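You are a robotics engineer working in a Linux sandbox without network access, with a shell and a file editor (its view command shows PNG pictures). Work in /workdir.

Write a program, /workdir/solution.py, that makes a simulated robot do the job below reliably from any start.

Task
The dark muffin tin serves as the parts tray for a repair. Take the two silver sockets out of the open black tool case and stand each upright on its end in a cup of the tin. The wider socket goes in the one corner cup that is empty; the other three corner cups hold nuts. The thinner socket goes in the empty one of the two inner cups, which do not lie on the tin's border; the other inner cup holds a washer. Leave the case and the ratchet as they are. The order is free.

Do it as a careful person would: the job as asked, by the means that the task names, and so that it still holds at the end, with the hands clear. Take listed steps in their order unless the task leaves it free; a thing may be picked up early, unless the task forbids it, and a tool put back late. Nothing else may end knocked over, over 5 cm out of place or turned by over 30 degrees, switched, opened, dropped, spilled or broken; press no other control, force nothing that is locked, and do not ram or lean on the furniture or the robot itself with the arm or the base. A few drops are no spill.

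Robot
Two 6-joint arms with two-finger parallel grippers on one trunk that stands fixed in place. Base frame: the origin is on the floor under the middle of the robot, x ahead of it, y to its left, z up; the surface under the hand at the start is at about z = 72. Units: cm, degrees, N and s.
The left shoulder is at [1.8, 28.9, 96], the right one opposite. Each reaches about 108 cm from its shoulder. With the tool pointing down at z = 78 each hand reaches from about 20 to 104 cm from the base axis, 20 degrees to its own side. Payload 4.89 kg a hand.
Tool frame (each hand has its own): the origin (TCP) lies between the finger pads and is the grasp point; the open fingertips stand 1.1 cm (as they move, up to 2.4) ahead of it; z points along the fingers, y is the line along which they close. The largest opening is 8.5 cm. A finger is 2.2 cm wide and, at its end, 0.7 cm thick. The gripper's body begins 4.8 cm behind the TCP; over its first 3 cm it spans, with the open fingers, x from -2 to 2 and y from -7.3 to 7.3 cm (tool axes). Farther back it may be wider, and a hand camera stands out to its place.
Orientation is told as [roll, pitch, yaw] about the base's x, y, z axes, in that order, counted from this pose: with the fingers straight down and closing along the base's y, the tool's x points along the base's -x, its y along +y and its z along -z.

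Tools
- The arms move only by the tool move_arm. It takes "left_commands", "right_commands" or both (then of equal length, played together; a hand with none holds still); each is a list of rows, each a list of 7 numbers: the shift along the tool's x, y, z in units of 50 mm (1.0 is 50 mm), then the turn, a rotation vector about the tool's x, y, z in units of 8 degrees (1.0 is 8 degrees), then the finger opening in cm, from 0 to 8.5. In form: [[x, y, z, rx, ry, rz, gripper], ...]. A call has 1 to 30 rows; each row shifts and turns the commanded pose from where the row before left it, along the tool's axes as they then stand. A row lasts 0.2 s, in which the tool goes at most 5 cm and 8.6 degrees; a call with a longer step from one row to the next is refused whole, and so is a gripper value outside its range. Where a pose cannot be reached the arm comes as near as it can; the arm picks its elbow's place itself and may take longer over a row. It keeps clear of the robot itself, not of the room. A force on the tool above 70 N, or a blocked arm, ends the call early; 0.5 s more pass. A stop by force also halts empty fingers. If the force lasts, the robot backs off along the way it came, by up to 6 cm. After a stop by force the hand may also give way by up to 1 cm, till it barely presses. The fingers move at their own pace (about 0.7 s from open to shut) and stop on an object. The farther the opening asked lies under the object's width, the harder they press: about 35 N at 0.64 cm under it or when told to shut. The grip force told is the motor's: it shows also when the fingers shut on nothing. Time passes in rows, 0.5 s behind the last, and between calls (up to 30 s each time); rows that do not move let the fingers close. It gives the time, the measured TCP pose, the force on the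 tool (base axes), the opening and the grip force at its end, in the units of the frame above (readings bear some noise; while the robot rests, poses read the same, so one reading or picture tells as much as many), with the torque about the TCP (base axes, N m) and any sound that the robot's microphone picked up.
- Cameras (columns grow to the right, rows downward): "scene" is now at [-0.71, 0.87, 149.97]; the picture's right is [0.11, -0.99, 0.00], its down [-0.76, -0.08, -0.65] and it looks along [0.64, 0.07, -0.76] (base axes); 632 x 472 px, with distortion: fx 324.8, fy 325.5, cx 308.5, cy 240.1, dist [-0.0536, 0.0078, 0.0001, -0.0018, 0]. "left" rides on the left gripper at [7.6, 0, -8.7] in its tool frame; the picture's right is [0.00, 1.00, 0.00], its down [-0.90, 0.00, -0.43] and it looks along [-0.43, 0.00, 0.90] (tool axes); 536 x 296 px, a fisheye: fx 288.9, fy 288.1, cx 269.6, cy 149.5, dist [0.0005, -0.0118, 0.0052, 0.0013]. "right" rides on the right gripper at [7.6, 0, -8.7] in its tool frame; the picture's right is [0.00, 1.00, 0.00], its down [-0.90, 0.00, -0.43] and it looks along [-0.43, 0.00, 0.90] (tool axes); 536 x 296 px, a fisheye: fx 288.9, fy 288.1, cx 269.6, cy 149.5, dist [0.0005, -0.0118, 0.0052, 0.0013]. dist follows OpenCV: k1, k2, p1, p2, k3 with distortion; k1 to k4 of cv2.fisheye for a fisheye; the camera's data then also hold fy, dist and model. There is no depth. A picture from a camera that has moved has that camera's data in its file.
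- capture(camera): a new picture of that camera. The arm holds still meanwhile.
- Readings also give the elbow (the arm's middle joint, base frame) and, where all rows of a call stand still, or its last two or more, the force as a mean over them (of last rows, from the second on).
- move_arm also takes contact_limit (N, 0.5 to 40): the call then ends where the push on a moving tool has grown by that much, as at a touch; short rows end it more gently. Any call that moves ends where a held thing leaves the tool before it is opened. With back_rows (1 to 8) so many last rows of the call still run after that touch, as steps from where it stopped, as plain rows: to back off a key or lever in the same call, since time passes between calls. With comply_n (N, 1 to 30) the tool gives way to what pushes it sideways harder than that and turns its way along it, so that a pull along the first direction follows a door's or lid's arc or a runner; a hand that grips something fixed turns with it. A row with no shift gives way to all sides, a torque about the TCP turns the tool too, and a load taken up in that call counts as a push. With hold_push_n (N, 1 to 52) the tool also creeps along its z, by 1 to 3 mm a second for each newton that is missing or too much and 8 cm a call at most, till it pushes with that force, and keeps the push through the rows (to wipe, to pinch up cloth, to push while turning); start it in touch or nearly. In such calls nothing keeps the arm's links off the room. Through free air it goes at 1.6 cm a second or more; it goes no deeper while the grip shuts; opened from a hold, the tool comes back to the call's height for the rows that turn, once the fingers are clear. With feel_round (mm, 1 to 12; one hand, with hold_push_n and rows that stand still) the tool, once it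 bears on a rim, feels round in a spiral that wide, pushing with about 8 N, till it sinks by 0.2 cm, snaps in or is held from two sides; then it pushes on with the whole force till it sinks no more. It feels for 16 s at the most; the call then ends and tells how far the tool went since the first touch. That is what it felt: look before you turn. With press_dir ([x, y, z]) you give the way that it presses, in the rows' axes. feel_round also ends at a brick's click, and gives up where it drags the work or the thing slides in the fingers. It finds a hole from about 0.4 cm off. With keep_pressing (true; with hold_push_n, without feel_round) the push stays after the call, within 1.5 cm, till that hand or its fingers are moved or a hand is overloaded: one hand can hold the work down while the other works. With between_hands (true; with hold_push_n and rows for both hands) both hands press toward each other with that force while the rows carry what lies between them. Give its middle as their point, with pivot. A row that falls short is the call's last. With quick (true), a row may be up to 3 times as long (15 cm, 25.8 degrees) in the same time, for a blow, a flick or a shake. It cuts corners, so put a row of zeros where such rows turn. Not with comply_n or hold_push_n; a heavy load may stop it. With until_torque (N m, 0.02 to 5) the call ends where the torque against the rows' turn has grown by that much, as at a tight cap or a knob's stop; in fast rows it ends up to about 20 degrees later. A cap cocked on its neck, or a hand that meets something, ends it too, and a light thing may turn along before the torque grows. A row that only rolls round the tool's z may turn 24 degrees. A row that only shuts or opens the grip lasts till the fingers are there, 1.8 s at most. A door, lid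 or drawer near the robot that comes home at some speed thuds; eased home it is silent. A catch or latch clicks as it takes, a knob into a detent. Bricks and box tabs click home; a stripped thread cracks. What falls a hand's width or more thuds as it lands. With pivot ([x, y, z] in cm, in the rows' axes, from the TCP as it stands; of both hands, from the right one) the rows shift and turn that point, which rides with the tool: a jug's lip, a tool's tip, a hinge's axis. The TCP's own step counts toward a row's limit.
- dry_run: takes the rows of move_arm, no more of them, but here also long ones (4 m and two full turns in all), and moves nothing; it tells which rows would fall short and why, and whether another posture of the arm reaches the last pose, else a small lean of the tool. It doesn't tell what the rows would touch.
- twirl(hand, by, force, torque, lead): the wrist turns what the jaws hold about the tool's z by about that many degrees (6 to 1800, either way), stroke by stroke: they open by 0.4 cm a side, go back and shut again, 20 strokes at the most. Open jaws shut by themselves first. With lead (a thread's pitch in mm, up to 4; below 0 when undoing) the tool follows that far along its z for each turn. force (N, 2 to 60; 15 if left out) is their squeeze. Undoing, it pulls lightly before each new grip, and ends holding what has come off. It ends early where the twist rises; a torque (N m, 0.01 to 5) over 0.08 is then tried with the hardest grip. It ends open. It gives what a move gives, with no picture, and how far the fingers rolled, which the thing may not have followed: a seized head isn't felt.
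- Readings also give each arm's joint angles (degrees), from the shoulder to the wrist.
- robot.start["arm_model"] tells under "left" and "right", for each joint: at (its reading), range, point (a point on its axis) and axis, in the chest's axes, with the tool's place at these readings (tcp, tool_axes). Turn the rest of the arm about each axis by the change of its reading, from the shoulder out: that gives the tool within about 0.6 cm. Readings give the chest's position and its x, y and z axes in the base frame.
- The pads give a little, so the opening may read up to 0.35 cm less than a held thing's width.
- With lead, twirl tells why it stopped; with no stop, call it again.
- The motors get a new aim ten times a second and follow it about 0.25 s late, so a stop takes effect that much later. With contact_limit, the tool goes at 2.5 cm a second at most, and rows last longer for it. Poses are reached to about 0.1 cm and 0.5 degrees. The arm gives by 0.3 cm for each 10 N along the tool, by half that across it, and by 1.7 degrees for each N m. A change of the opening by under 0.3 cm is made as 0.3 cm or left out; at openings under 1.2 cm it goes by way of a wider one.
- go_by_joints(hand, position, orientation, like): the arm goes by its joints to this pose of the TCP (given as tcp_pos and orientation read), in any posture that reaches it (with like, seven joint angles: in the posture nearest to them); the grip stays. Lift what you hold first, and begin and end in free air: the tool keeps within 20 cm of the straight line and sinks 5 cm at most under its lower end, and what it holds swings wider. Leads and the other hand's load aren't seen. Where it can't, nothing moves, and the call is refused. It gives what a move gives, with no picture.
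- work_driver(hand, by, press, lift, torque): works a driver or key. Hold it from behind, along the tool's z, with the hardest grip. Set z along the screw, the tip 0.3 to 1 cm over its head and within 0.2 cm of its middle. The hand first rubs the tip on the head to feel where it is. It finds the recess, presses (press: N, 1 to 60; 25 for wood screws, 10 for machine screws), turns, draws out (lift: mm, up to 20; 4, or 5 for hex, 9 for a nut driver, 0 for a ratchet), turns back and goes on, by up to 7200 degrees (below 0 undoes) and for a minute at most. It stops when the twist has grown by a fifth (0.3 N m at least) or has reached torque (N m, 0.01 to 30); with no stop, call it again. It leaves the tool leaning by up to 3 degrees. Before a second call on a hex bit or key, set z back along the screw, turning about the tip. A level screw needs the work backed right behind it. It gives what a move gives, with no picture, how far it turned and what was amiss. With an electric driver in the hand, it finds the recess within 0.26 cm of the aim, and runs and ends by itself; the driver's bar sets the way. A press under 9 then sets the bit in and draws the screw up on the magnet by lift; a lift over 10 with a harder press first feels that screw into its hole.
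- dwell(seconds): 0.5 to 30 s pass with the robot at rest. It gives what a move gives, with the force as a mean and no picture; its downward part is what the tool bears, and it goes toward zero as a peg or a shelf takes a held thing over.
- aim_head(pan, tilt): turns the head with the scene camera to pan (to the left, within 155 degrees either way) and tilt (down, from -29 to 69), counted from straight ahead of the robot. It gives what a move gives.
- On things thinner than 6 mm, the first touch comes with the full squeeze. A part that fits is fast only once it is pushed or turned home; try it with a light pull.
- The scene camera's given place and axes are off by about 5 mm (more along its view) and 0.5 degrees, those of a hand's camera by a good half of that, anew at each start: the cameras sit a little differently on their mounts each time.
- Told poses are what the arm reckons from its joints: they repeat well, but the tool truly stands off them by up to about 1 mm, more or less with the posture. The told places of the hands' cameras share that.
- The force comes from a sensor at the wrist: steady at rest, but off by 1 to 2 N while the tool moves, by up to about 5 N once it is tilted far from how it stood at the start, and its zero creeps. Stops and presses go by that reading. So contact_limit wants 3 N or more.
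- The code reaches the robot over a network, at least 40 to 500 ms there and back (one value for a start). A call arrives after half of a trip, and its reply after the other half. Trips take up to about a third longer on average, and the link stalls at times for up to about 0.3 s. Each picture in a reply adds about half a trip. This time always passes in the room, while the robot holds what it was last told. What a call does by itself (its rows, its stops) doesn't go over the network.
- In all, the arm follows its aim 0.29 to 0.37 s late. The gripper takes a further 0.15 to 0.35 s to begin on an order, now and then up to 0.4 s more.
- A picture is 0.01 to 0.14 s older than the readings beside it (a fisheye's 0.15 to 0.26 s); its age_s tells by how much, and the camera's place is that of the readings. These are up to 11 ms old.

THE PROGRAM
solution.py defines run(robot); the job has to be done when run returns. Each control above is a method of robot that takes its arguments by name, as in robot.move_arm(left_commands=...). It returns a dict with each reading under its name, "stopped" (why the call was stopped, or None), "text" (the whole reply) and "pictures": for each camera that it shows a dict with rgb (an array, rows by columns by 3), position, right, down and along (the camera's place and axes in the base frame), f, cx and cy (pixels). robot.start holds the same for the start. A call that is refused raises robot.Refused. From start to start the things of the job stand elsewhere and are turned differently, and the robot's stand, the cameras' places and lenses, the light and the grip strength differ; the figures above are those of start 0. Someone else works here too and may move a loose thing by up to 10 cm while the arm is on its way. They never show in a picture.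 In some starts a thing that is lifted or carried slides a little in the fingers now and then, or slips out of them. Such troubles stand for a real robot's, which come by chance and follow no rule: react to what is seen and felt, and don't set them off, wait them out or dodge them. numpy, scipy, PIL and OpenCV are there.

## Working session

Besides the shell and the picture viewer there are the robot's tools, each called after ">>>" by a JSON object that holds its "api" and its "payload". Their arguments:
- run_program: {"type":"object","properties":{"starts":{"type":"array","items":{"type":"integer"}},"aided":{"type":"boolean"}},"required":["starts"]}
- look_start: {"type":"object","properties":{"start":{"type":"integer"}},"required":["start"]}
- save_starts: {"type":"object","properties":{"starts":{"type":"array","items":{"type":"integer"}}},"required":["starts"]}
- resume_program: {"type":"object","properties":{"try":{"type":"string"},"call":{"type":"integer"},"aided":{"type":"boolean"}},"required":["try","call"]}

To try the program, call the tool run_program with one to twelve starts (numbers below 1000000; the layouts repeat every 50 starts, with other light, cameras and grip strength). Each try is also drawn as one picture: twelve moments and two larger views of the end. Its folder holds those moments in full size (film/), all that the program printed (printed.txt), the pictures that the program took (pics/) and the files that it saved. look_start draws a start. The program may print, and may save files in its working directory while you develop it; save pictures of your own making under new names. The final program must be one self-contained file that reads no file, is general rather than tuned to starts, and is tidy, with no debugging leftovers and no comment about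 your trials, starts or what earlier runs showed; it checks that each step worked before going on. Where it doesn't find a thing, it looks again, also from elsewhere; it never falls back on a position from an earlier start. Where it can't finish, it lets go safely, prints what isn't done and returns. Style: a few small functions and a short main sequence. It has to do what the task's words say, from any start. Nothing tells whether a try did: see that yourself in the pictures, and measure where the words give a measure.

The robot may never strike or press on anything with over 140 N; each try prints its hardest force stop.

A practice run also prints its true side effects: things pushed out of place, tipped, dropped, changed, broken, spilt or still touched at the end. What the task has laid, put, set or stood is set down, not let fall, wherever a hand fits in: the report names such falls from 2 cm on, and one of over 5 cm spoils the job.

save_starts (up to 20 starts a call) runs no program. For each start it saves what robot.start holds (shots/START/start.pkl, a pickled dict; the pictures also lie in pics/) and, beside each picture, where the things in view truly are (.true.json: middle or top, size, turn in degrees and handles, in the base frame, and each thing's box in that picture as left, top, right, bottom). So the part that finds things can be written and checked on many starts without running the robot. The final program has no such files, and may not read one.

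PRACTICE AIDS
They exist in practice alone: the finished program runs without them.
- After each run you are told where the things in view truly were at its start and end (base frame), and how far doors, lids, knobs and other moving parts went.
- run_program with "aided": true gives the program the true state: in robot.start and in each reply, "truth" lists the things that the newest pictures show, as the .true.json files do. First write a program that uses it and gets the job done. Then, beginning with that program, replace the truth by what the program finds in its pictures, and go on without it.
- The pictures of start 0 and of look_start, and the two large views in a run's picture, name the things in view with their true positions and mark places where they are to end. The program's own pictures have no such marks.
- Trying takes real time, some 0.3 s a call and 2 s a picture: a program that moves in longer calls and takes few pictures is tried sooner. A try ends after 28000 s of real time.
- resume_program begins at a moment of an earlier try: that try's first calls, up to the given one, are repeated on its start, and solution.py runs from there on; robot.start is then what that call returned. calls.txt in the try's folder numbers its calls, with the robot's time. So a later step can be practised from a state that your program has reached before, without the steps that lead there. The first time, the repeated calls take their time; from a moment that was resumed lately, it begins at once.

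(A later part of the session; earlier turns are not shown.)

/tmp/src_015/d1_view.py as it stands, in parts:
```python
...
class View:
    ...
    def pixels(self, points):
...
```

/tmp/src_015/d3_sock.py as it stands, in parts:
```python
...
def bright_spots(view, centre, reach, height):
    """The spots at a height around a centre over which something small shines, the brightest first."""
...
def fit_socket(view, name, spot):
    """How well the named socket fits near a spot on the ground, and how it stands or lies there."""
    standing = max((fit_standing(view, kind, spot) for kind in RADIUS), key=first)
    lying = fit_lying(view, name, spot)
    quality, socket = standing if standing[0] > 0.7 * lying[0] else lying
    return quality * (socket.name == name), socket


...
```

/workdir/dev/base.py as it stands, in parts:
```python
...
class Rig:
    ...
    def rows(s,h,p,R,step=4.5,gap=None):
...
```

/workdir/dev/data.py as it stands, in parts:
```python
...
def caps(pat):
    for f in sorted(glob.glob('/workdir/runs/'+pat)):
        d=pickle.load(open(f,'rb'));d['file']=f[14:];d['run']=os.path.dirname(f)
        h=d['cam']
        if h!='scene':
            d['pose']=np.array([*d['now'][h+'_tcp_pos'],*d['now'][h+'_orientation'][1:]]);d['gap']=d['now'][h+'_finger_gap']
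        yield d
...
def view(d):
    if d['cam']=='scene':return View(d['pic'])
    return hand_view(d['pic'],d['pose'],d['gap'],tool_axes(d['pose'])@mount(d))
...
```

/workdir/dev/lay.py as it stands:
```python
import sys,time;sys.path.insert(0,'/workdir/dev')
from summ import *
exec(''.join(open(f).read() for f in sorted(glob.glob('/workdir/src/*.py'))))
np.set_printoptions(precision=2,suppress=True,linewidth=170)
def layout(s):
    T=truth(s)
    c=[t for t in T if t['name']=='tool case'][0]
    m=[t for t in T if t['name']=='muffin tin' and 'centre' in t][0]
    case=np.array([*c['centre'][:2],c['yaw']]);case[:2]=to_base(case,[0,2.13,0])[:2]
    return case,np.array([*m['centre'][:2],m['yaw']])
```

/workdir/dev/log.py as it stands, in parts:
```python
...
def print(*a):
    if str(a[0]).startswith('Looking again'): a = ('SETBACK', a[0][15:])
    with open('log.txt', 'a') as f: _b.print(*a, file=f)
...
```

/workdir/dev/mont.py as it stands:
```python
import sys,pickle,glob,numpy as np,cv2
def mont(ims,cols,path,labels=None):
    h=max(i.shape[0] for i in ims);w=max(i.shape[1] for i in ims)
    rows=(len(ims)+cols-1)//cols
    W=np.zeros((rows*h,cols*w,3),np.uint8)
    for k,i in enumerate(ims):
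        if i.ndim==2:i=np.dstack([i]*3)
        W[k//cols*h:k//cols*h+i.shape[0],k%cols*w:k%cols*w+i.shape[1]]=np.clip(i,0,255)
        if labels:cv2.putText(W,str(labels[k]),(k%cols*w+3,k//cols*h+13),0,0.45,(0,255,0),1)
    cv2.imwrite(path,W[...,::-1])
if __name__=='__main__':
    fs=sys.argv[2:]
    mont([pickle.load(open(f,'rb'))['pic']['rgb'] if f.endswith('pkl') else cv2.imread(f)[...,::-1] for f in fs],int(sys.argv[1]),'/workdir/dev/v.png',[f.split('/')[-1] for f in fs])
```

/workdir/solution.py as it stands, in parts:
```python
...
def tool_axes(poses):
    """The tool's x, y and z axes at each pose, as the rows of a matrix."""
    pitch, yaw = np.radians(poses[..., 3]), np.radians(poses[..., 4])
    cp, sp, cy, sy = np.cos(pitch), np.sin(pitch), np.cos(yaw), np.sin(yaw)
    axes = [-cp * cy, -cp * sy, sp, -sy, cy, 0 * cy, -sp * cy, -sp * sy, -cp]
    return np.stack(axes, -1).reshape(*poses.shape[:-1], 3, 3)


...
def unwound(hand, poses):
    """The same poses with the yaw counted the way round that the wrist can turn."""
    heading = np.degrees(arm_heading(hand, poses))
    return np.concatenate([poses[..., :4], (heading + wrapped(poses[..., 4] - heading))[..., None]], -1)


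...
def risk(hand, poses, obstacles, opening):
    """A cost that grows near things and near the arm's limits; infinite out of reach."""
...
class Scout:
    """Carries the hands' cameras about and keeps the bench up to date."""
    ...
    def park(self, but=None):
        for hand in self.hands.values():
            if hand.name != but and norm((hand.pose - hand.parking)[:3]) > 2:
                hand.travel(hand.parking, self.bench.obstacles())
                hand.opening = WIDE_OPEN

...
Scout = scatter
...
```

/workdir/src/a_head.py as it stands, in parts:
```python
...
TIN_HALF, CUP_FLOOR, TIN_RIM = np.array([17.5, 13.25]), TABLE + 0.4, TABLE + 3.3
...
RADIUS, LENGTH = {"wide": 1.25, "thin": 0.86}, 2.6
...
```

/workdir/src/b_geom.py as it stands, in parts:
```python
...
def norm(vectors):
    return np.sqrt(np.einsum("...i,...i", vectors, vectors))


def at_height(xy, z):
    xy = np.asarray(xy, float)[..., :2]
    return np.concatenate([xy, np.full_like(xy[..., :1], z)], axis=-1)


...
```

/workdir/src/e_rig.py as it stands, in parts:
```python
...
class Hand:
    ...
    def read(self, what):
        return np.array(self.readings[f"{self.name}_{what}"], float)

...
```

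>>> {"api": "run_program", "payload": {"starts": [105,106,114,116,124,135], "aided": true}}

```text
start 105: the program ran to its end; ended at 283 s after 102 calls; force stops 0; side effects: none; picture: runs/017_start105/film.png
truly, at the start (base frame, cm): socket middle [74.3, 27.7, 74.1], turned 94.0 degrees; muffin tin top [71.7, -12.0, 72.4], turned -90.0 degrees; socket middle [75.5, 8.8, 74.1], turned 94.0 degrees; muffin tin top [80.0, -20.0, 72.4], turned -90.0 degrees; tool case middle [83.2, 15.2, 74.2], turned 94.0 degrees; ratchet middle [85.1, 15.3, 74.4], turned 94.0 degrees; tool case lid middle [65.8, 14.1, 88.3], turned to 100.0 degrees (shut 0.0, open 100.0); nut middle [71.7, -36.0, 72.8], turned -90.0 degrees; muffin tin middle [80.0, -24.0, 73.6], turned -90.0 degrees; washer middle [80.0, -28.0, 72.5], turned -90.0 degrees; printer cable middle [77.7, 59.3, 72.3]; nut middle [88.3, -36.0, 72.8], turned -90.0 degrees; nut middle [88.3, -12.0, 72.8], turned -90.0 degrees; charging cable middle [93.7, 48.7, 72.3]; test page button middle [102.8, 57.0, 86.5], slid to -0.0 (shut 0.0, open 0.2)
truly, at the end (base frame, cm): socket middle [79.3, 19.3, 74.1], turned -103.0 degrees; muffin tin top [71.7, -12.0, 72.4], turned -90.0 degrees; socket middle [96.5, 1.7, 72.8], turned 88.0 degrees; muffin tin top [80.0, -20.0, 72.4], turned -90.0 degrees; tool case middle [83.2, 15.2, 74.2], turned 94.0 degrees; ratchet middle [85.1, 15.3, 74.4], turned 94.0 degrees; tool case lid middle [65.8, 14.1, 88.3], turned to 100.0 degrees (shut 0.0, open 100.0); nut middle [88.3, -12.0, 72.8], turned -90.0 degrees; poker set box middle [110.0, -25.5, 81.6], turned -88.0 degrees; muffin tin middle [80.0, -24.0, 73.6], turned -90.0 degrees; photo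 frames box middle [110.0, -25.5, 77.1], turned -92.0 degrees; shelf kit box middle [110.0, -25.5, 73.7], turned -89.0 degrees; washer middle [80.0, -28.0, 72.5], turned -90.0 degrees
truly, parts that move: tool case lid turns from 0 (shut) to 100 (open) degrees: 100 at the start, 100 to 100 on the way, 100 at the end; test page button slides from 0 (shut) to 2 (open) mm: -0 at the start, -0 to -0 on the way, -0 at the end; scanner lid turns from 0 (shut) to 80 (open) degrees: -0 at the start, -0 to -0 on the way, -0 at the end

start 106: the program ran to its end; ended at 348 s after 114 calls; force stops 0; side effects: none; picture: runs/017_start106/film.png
truly, at the start (base frame, cm): socket middle [93.8, 17.7, 74.1], turned -20.0 degrees; muffin tin top [66.7, -12.0, 72.4], turned -90.0 degrees; socket middle [76.0, 24.1, 74.1], turned -20.0 degrees; muffin tin top [75.0, -20.0, 72.4], turned -90.0 degrees; tool case middle [78.8, 14.5, 74.2], turned -20.0 degrees; ratchet middle [78.1, 12.7, 74.4], turned -20.0 degrees; tool case lid middle [84.7, 30.9, 88.3], turned to 100.0 degrees (shut 0.0, open 100.0); muffin tin middle [75.0, -24.0, 73.6], turned -90.0 degrees; washer middle [75.0, -28.0, 72.5], turned -90.0 degrees; nut middle [66.7, -36.0, 72.8], turned -90.0 degrees; nut middle [83.3, -12.0, 72.8], turned -90.0 degrees; charging cable middle [88.7, 48.7, 72.3]; poker set box middle [105.0, -25.5, 81.6], turned -88.0 degrees
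truly, at the end (base frame, cm): socket middle [77.2, -2.3, 73.2], turned 82.0 degrees; muffin tin top [66.7, -12.0, 72.4], turned -90.0 degrees; socket middle [66.5, 2.9, 72.8], turned -171.0 degrees; muffin tin top [75.0, -20.0, 72.4], turned -90.0 degrees; tool case middle [78.8, 14.5, 74.2], turned -20.0 degrees; ratchet middle [78.1, 12.7, 74.4], turned -20.0 degrees; nut middle [83.3, -12.0, 72.8], turned -90.0 degrees; muffin tin middle [75.0, -24.0, 73.6], turned -90.0 degrees; tool case lid middle [84.7, 30.9, 88.3], turned to 100.0 degrees (shut 0.0, open 100.0); washer middle [75.0, -28.0, 72.5], turned -90.0 degrees
truly, parts that move: tool case lid turns from 0 (shut) to 100 (open) degrees: 100 at the start, 100 to 100 on the way, 100 at the end; test page button slides from 0 (shut) to 2 (open) mm: -0 at the start, -0 to -0 on the way, -0 at the end

start 114: the program ran to its end; ended at 313 s after 108 calls; force stops 0; side effects: none; picture: runs/017_start114/film.png
truly, at the start (base frame, cm): socket middle [76.5, 4.9, 74.1], turned -171.0 degrees; muffin tin top [63.4, -2.6, 72.4], turned -135.0 degrees; socket middle [95.3, 8.0, 74.1], turned -171.0 degrees; muffin tin top [63.6, -14.1, 72.4], turned -135.0 degrees; tool case middle [88.1, 15.0, 74.2], turned -171.0 degrees; ratchet middle [87.8, 16.9, 74.4], turned -171.0 degrees; muffin tin middle [60.8, -17.0, 73.6], turned -135.0 degrees; washer middle [58.0, -19.8, 72.5], turned -135.0 degrees; nut middle [58.2, -31.3, 72.8], turned -135.0 degrees; nut middle [46.4, -19.6, 72.8], turned -135.0 degrees; nut middle [75.2, -14.4, 72.8], turned -135.0 degrees; tool case lid middle [90.9, -2.2, 88.3], turned to 100.0 degrees (shut 0.0, open 100.0); poker set box middle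 [81.0, -39.2, 81.6], turned -133.0 degrees; photo frames box middle [81.0, -39.2, 77.1], turned -137.0 degrees; shelf kit box middle [81.0, -39.2, 73.7], turned -134.0 degrees
truly, at the end (base frame, cm): socket middle [66.8, 4.5, 73.2], turned 79.0 degrees; muffin tin top [63.4, -2.6, 72.4], turned -135.0 degrees; socket middle [69.3, 2.8, 72.8], turned 95.0 degrees; muffin tin top [63.6, -14.1, 72.4], turned -135.0 degrees; tool case middle [88.1, 15.0, 74.2], turned -171.0 degrees; ratchet middle [87.8, 16.9, 74.4], turned -171.0 degrees; muffin tin middle [60.8, -17.0, 73.6], turned -135.0 degrees; tool case lid middle [90.9, -2.2, 88.3], turned to 100.0 degrees (shut 0.0, open 100.0); nut middle [75.2, -14.4, 72.8], turned -135.0 degrees; washer middle [58.0, -19.8, 72.5], turned -135.0 degrees; nut middle [46.4, -19.6, 72.8], turned -135.0 degrees; nut middle [58.2, -31.3, 72.8], turned -135.0 degrees; lease page middle [55.5, -60.5, 72.0], its own corners [[52.1, -43.2, 72.0], [37.9, -59.5, 72.0], [59.0, -77.8, 72.1], [73.1, -61.5, 72.1]], 100% lying open
truly, parts that move: tool case lid turns from 0 (shut) to 100 (open) degrees: 100 at the start, 100 to 100 on the way, 100 at the end; test page button slides from 0 (shut) to 2 (open) mm: -0 at the start, -0 to -0 on the way, -0 at the end

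start 116: the program ran to its end; ended at 317 s after 103 calls; force stops 0; side effects: none; picture: runs/017_start116/film.png
truly, at the start (base frame, cm): muffin tin top [66.7, -22.0, 72.4], turned -90.0 degrees; socket middle [76.6, 2.4, 74.1], turned 85.0 degrees; muffin tin top [75.0, -30.0, 72.4], turned -90.0 degrees; tool case middle [85.2, 7.5, 74.2], turned 85.0 degrees; ratchet middle [87.1, 7.3, 74.4], turned 85.0 degrees; muffin tin middle [75.0, -34.0, 73.6], turned -90.0 degrees; washer middle [75.0, -38.0, 72.5], turned -90.0 degrees; nut middle [66.7, -46.0, 72.8], turned -90.0 degrees; nut middle [83.3, -22.0, 72.8], turned -90.0 degrees; tool case lid middle [67.9, 9.2, 88.3], turned to 100.0 degrees (shut 0.0, open 100.0); printer cable middle [72.7, 49.3, 72.3]
truly, at the end (base frame, cm): socket middle [71.1, -10.9, 73.3], turned 18.0 degrees; muffin tin top [66.7, -22.0, 72.4], turned -90.0 degrees; socket middle [83.1, -14.5, 72.8], turned 144.0 degrees; muffin tin top [75.0, -30.0, 72.4], turned -90.0 degrees; tool case middle [85.2, 7.5, 74.2], turned 85.0 degrees; ratchet middle [87.1, 7.3, 74.4], turned 85.0 degrees; nut middle [83.3, -22.0, 72.8], turned -90.0 degrees; tool case lid middle [67.9, 9.2, 88.3], turned to 100.0 degrees (shut 0.0, open 100.0); muffin tin middle [75.0, -34.0, 73.6], turned -90.0 degrees; washer middle [75.0, -38.0, 72.5], turned -90.0 degrees; poker set box middle [105.0, -35.5, 81.6], turned -88.0 degrees; nut middle [83.3, -46.0, 72.8], turned -90.0 degrees; nut middle [66.7, -46.0, 72.8], turned -90.0 degrees; photo frames box middle [105.0, -35.5, 77.1], turned -92.0 degrees; shelf kit box middle [105.0, -35.5, 73.7], turned -89.0 degrees
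truly, parts that move: tool case lid turns from 0 (shut) to 100 (open) degrees: 100 at the start, 100 to 100 on the way, 100 at the end; test page button slides from 0 (shut) to 2 (open) mm: -0 at the start, -0 to -0 on the way, -0 at the end; paper tray slides from 0 (shut) to 225 (open) mm: 0 at the start, 0 to 0 on the way, 0 at the end; copy button slides from 0 (shut) to 2 (open) mm: -0 at the start, -0 to -0 on the way, -0 at the end; scanner lid turns from 0 (shut) to 80 (open) degrees: -0 at the start, -0 to -0 on the way, -0 at the end

start 124: the program ran to its end; ended at 165 s after 52 calls; force stops 0; side effects: none; picture: runs/017_start124/film.png
truly, at the start (base frame, cm): socket middle [61.8, 5.6, 74.1], turned -163.0 degrees; muffin tin top [87.4, -7.3, 72.4], turned -45.0 degrees; socket middle [80.0, 11.3, 74.1], turned -163.0 degrees; tool case middle [71.9, 17.3, 74.2], turned -163.0 degrees; ratchet middle [71.4, 19.1, 74.4], turned -163.0 degrees; tool case lid middle [77.1, 0.6, 88.3], turned to 100.0 degrees (shut 0.0, open 100.0); printer cable middle [41.2, 47.4, 72.3]; charging cable middle [60.1, 51.2, 72.3]; nut middle [104.4, -24.3, 72.8], turned -45.0 degrees
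truly, at the end (base frame, cm): socket middle [57.9, 13.2, 74.0], turned 19.0 degrees; socket middle [66.6, 13.3, 73.6], turned 98.0 degrees; tool case middle [71.9, 17.3, 74.2], turned -163.0 degrees; ratchet middle [71.3, 19.1, 74.4], turned -163.0 degrees; tool case lid middle [77.1, 0.6, 88.3], turned to 100.0 degrees (shut 0.0, open 100.0); muffin tin middle [101.8, -9.9, 73.6], turned -45.0 degrees; charging cable middle [60.1, 51.2, 72.3]
truly, parts that move: tool case lid turns from 0 (shut) to 100 (open) degrees: 100 at the start, 100 to 100 on the way, 100 at the end; test page button slides from 0 (shut) to 2 (open) mm: -0 at the start, -0 to -0 on the way, -0 at the end; copy button slides from 0 (shut) to 2 (open) mm: -0 at the start, -0 to -0 on the way, -0 at the end; printer power button slides from 0 (shut) to 2 (open) mm: -0 at the start, -0 to -0 on the way, -0 at the end; scanner lid turns from 0 (shut) to 80 (open) degrees: -0 at the start, -0 to -0 on the way, -0 at the end

start 135: the program ran to its end; ended at 270 s after 99 calls; force stops 0; side effects: none; picture: runs/017_start135/film.png
truly, at the start (base frame, cm): socket middle [83.2, -4.3, 74.1], turned -90.0 degrees; muffin tin top [61.7, -17.0, 72.4], turned -90.0 degrees; socket middle [83.1, 14.7, 74.1], turned -90.0 degrees; muffin tin top [70.0, -25.0, 72.4], turned -90.0 degrees; tool case middle [75.0, 8.8, 74.2], turned -90.0 degrees; ratchet middle [73.1, 8.7, 74.4], turned -90.0 degrees; muffin tin middle [70.0, -29.0, 73.6], turned -90.0 degrees; washer middle [70.0, -33.0, 72.5], turned -90.0 degrees; nut middle [61.7, -41.0, 72.8], turned -90.0 degrees; nut middle [78.3, -41.0, 72.8], turned -90.0 degrees; nut middle [78.3, -17.0, 72.8], turned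 -90.0 degrees; poker set box middle [100.0, -30.5, 81.6], turned -88.0 degrees; photo frames box middle [100.0, -30.5, 77.1], turned -92.0 degrees; tool case lid middle [92.4, 8.9, 88.3], turned to 100.0 degrees (shut 0.0, open 100.0); shelf kit box middle [100.0, -30.5, 73.7], turned -89.0 degrees
truly, at the end (base frame, cm): socket middle [62.0, -5.3, 73.2], turned 65.0 degrees; muffin tin top [61.7, -17.0, 72.4], turned -90.0 degrees; socket middle [60.0, -1.9, 72.8], turned -82.0 degrees; muffin tin top [70.0, -25.0, 72.4], turned -90.0 degrees; tool case middle [74.5, 8.8, 74.2], turned -91.0 degrees; ratchet middle [72.6, 8.8, 74.4], turned -91.0 degrees; nut middle [78.3, -17.0, 72.8], turned -90.0 degrees; muffin tin middle [70.0, -29.0, 73.6], turned -90.0 degrees; tool case lid middle [91.9, 8.6, 88.3], turned to 100.0 degrees (shut 0.0, open 100.0); washer middle [70.0, -33.0, 72.5], turned -90.0 degrees
truly, parts that move: tool case lid turns from 0 (shut) to 100 (open) degrees: 100 at the start, 100 to 100 on the way, 100 at the end; test page button slides from 0 (shut) to 2 (open) mm: -0 at the start, -0 to -0 on the way, -0 at the end
```

```bash
cd /workdir && grep -h DROP runs/017_*/log.txt | cut -c1-100
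```

```text
DROP failed the wide socket is not in the fingers
DROP failed the wide socket is not in the fingers
DROP thin table [-14.2  -14.56  72.8 ] [-25.68  16.64] 90
DROP failed the wide socket is not in the fingers
DROP wide table [  4.29 -18.41  73.2 ] [-21.79   2.29] 90
DROP thin table [ -7.54 -17.11  72.8 ] [-26.96  -8.43] 90
DROP wide table [22.23  4.65 73.2 ] [-19.43 -10.78] 90
DROP failed the thin socket is not in the fingers
DROP thin table [20.16  6.82 72.8 ] [-19.84  -7.81] 90
DROP wide table [-19.88  10.01  73.3 ] [-23.36  -3.7 ] 0
DROP failed the left hand did not arrive (None)
DROP thin table [-22.17  -2.31  72.8 ] [-19.74   8.3 ] 90
DROP failed the wide socket is not in the fingers
DROP failed the left hand did not arrive (stopped in row 6 (left hand): the held thing left the tool
DROP wide table [ 13.96 -15.19  73.2 ] [-23.3   -7.61] 90
DROP thin table [ 10.54 -17.16  72.8 ] [-26.71  -9.6 ] 90
```

```bash
cd /workdir && cat > dev/t10.py <<'E'
exec(open('/workdir/dev/data.py').read())
ims=[];L=[]
for r in sorted(glob.glob('runs/017*')):
  for d in caps(r[5:]+'/cap*_gather.pkl'):
    v=view(d);al=v.axes[2]
    if d['pose'][2]>92:continue
    _,n,t=min([(norm(np.cross(np.array(t['centre'])-v.position,al)),n,t) for n,t in d['known'].items() if n in RADIUS],key=first);c=np.array(t['centre'])
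    q,S=fit_socket(v,n,at_height(c,72));sp=[i for i,p in enumerate(bright_spots(v,c,16,CUP_FLOOR)) if norm((p-c)[:2])<1.2]
    u,x=v.pixels(c);k=int(1000/norm(v.position-c));im=cv2.getRectSubPix(d['pic']['rgb'],(2*k,2*k),(u,x))
    ims.append(cv2.resize(im,(110,110),interpolation=cv2.INTER_CUBIC));L.append('%.2f%s %s'%(q,S.posture[0],sp))
mont(ims,14,'/workdir/dev/v.png',L)
E
python dev/t10.py; grep -B3 "arrive (None" runs/017_start116/log.txt | cut -c1-330; grep -B2 "TRUTH tool" runs/017_start135/log.txt | cut -c1-330
```

```text
DROP wide table [-19.88  10.01  73.3 ] [-23.36  -3.7 ] 0
PLAN Socket(name='thin', centre=array([76.58,  2.23, 74.1 ]), posture='upright', yaw=0) Transfer(cost=np.float64(2.4548966216868617), hand='right', width=1.72, spot=array([-0.25,  0.  ,  1.91]), pick=array([ 77.05,   1.9 ,  75.94,  25.  , -35.  ]), put=array([ 75.3 , -30.58,  75.54,  25.  , -35.  ])) 3.1s
    138.8 ['look_past', 'park', 'travel'] l 28 [68.09, -13.1, 85.08] [0.0, 66.7, -136.7] F [-1.4, -3.2, -1.9] gap 4.55 0.1 ["left hand out of reach, approached as far as the arm can: row 1 (row 1: the arm would meet the robot's body; short by 2.4 cm and 5.0 degrees)"]
DROP failed the left hand did not arrive (None)
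      TRUTH wide [63.5, -6.1, 78.0] 140.0 tilt 62
      TRUTH thin [82.7, 14.6, 74.1] -91.0 tilt 0
      TRUTH tool case [74.5, 8.8, 74.2] -91.0 tilt 0
```

View /workdir/dev/v.png

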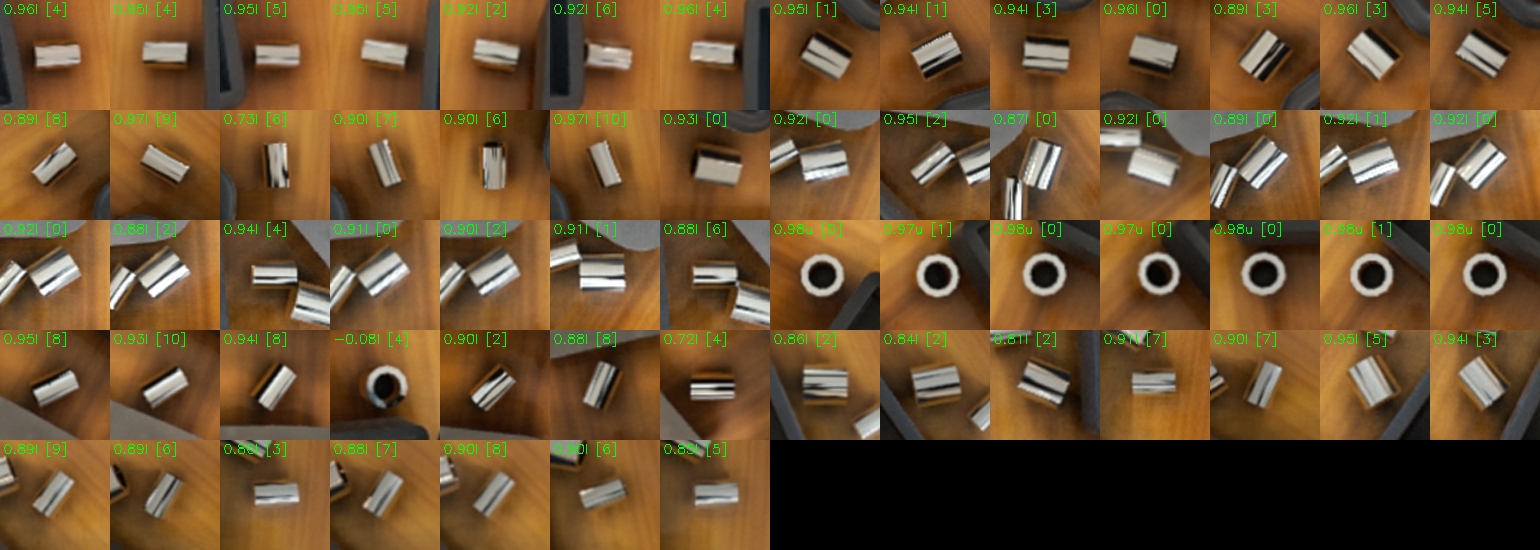

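```bash
cd /workdir && grep -h "out of reach" runs/01[03-7]*/log.txt | cut -c1-260 | head; grep -A3 "arrive (None" runs/017_start116/log.txt | cut -c1-200; cat src/*.py > solution.py; cat >> solution.py <<'E'

def run(robot):
    import pickle
    scout = Scout(robot); scout.park(); rng = np.random.default_rng(0); R = []
    for name, hand in scout.hands.items():
        n = 0
        while n < 200:
            pose = rng.uniform([40, -50, 75, -47, -180], [105, 50, 112, 67, 180]); pose[2] = 75 + (pose[2] - 75) * rng.uniform() ** 2
            if risk(name, pose[None], [], 4)[0] > 12: continue
            pose = unwound(name, pose); n += 1
            poses = np.linspace(hand.pose, pose, 11)[1:]; position, axes, rows = hand.pose[:3], tool_axes(hand.pose), []
            for p, a in zip(poses, tool_axes(poses)):
                rows.append([*map(float, axes @ (p[:3] - position) / 5), *map(float, Rotation.from_matrix(axes @ a.T).as_rotvec(degrees=True) / 8), 8.0]); position, axes = p[:3], a
            try: R.append((name, poses, robot.dry_run(**{name + '_commands': rows})['text']))
            except robot.Refused as e: R.append((name, poses, 'REF ' + str(e)))
    pickle.dump(R, open('dry.pkl', 'wb'))
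E
```

```text
    138.8 ['look_past', 'park', 'travel'] l 28 [68.09, -13.1, 85.08] [0.0, 66.7, -136.7] F [-1.4, -3.2, -1.9] gap 4.55 0.1 ["left hand out of reach, approached as far as the arm can: row 1 (row 1: the arm would meet the robot's body; short by 2.4 cm and 5.0 de
DROP failed the left hand did not arrive (None)
    147.0 ['look_down', 'park', 'travel'] l 28 [47.95, 55.1, 113.7] [0.0, -20.3, -54.9] F [0.1, -0.7, -1.4] gap 4.55 0.0 
    154.2 ['examine', 'look_down', 'travel'] r 25 [77.91, -3.81, 85.68] [-0.2, 19.0, -64.5] F [-1.3, 0.1, -0.2] gap 3.14 0.0 
    cap 11 right gather-scatter-findsockets-examine-lookdown
```

>>> {"api": "run_program", "payload": {"starts": [116], "aided": true}}

```text
start 116: the program ran to its end; ended at 164 s after 405 calls; force stops 0; side effects: none; picture: runs/018_start116/film.png
truly, at the start (base frame, cm): muffin tin top [66.7, -22.0, 72.4], turned -90.0 degrees; socket middle [76.6, 2.4, 74.1], turned 85.0 degrees; muffin tin top [75.0, -30.0, 72.4], turned -90.0 degrees; tool case middle [85.2, 7.5, 74.2], turned 85.0 degrees; ratchet middle [87.1, 7.3, 74.4], turned 85.0 degrees; muffin tin middle [75.0, -34.0, 73.6], turned -90.0 degrees; washer middle [75.0, -38.0, 72.5], turned -90.0 degrees; nut middle [66.7, -46.0, 72.8], turned -90.0 degrees; nut middle [83.3, -22.0, 72.8], turned -90.0 degrees; tool case lid middle [67.9, 9.2, 88.3], turned to 100.0 degrees (shut 0.0, open 100.0); printer cable middle [72.7, 49.3, 72.3]
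truly, at the end (base frame, cm): muffin tin top [66.7, -22.0, 72.4], turned -90.0 degrees; socket middle [76.6, 2.4, 74.1], turned 85.0 degrees; muffin tin top [75.0, -30.0, 72.4], turned -90.0 degrees; tool case middle [85.2, 7.5, 74.2], turned 85.0 degrees; ratchet middle [87.1, 7.3, 74.4], turned 85.0 degrees
truly, parts that move: tool case lid turns from 0 (shut) to 100 (open) degrees: 100 at the start, 100 to 100 on the way, 100 at the end
```

```bash
cd /workdir && python - <<'E'
import pickle,re,collections
R=pickle.load(open('runs/018_start116/dry.pkl','rb'))
C=collections.Counter(re.sub(r'[-\d.]+','N',t)[:260] for _,_,t in R)
for k,v in C.most_common(8):print(v,k)
E
```

```text
399 every row is in reach
1 left hand would fall short: row N (row N: the arm would meet the other arm; short by N cm and N degrees; no clear posture reaches the last pose from here; it does with the tool turned by [N, N, N] degrees about the base axes)
```

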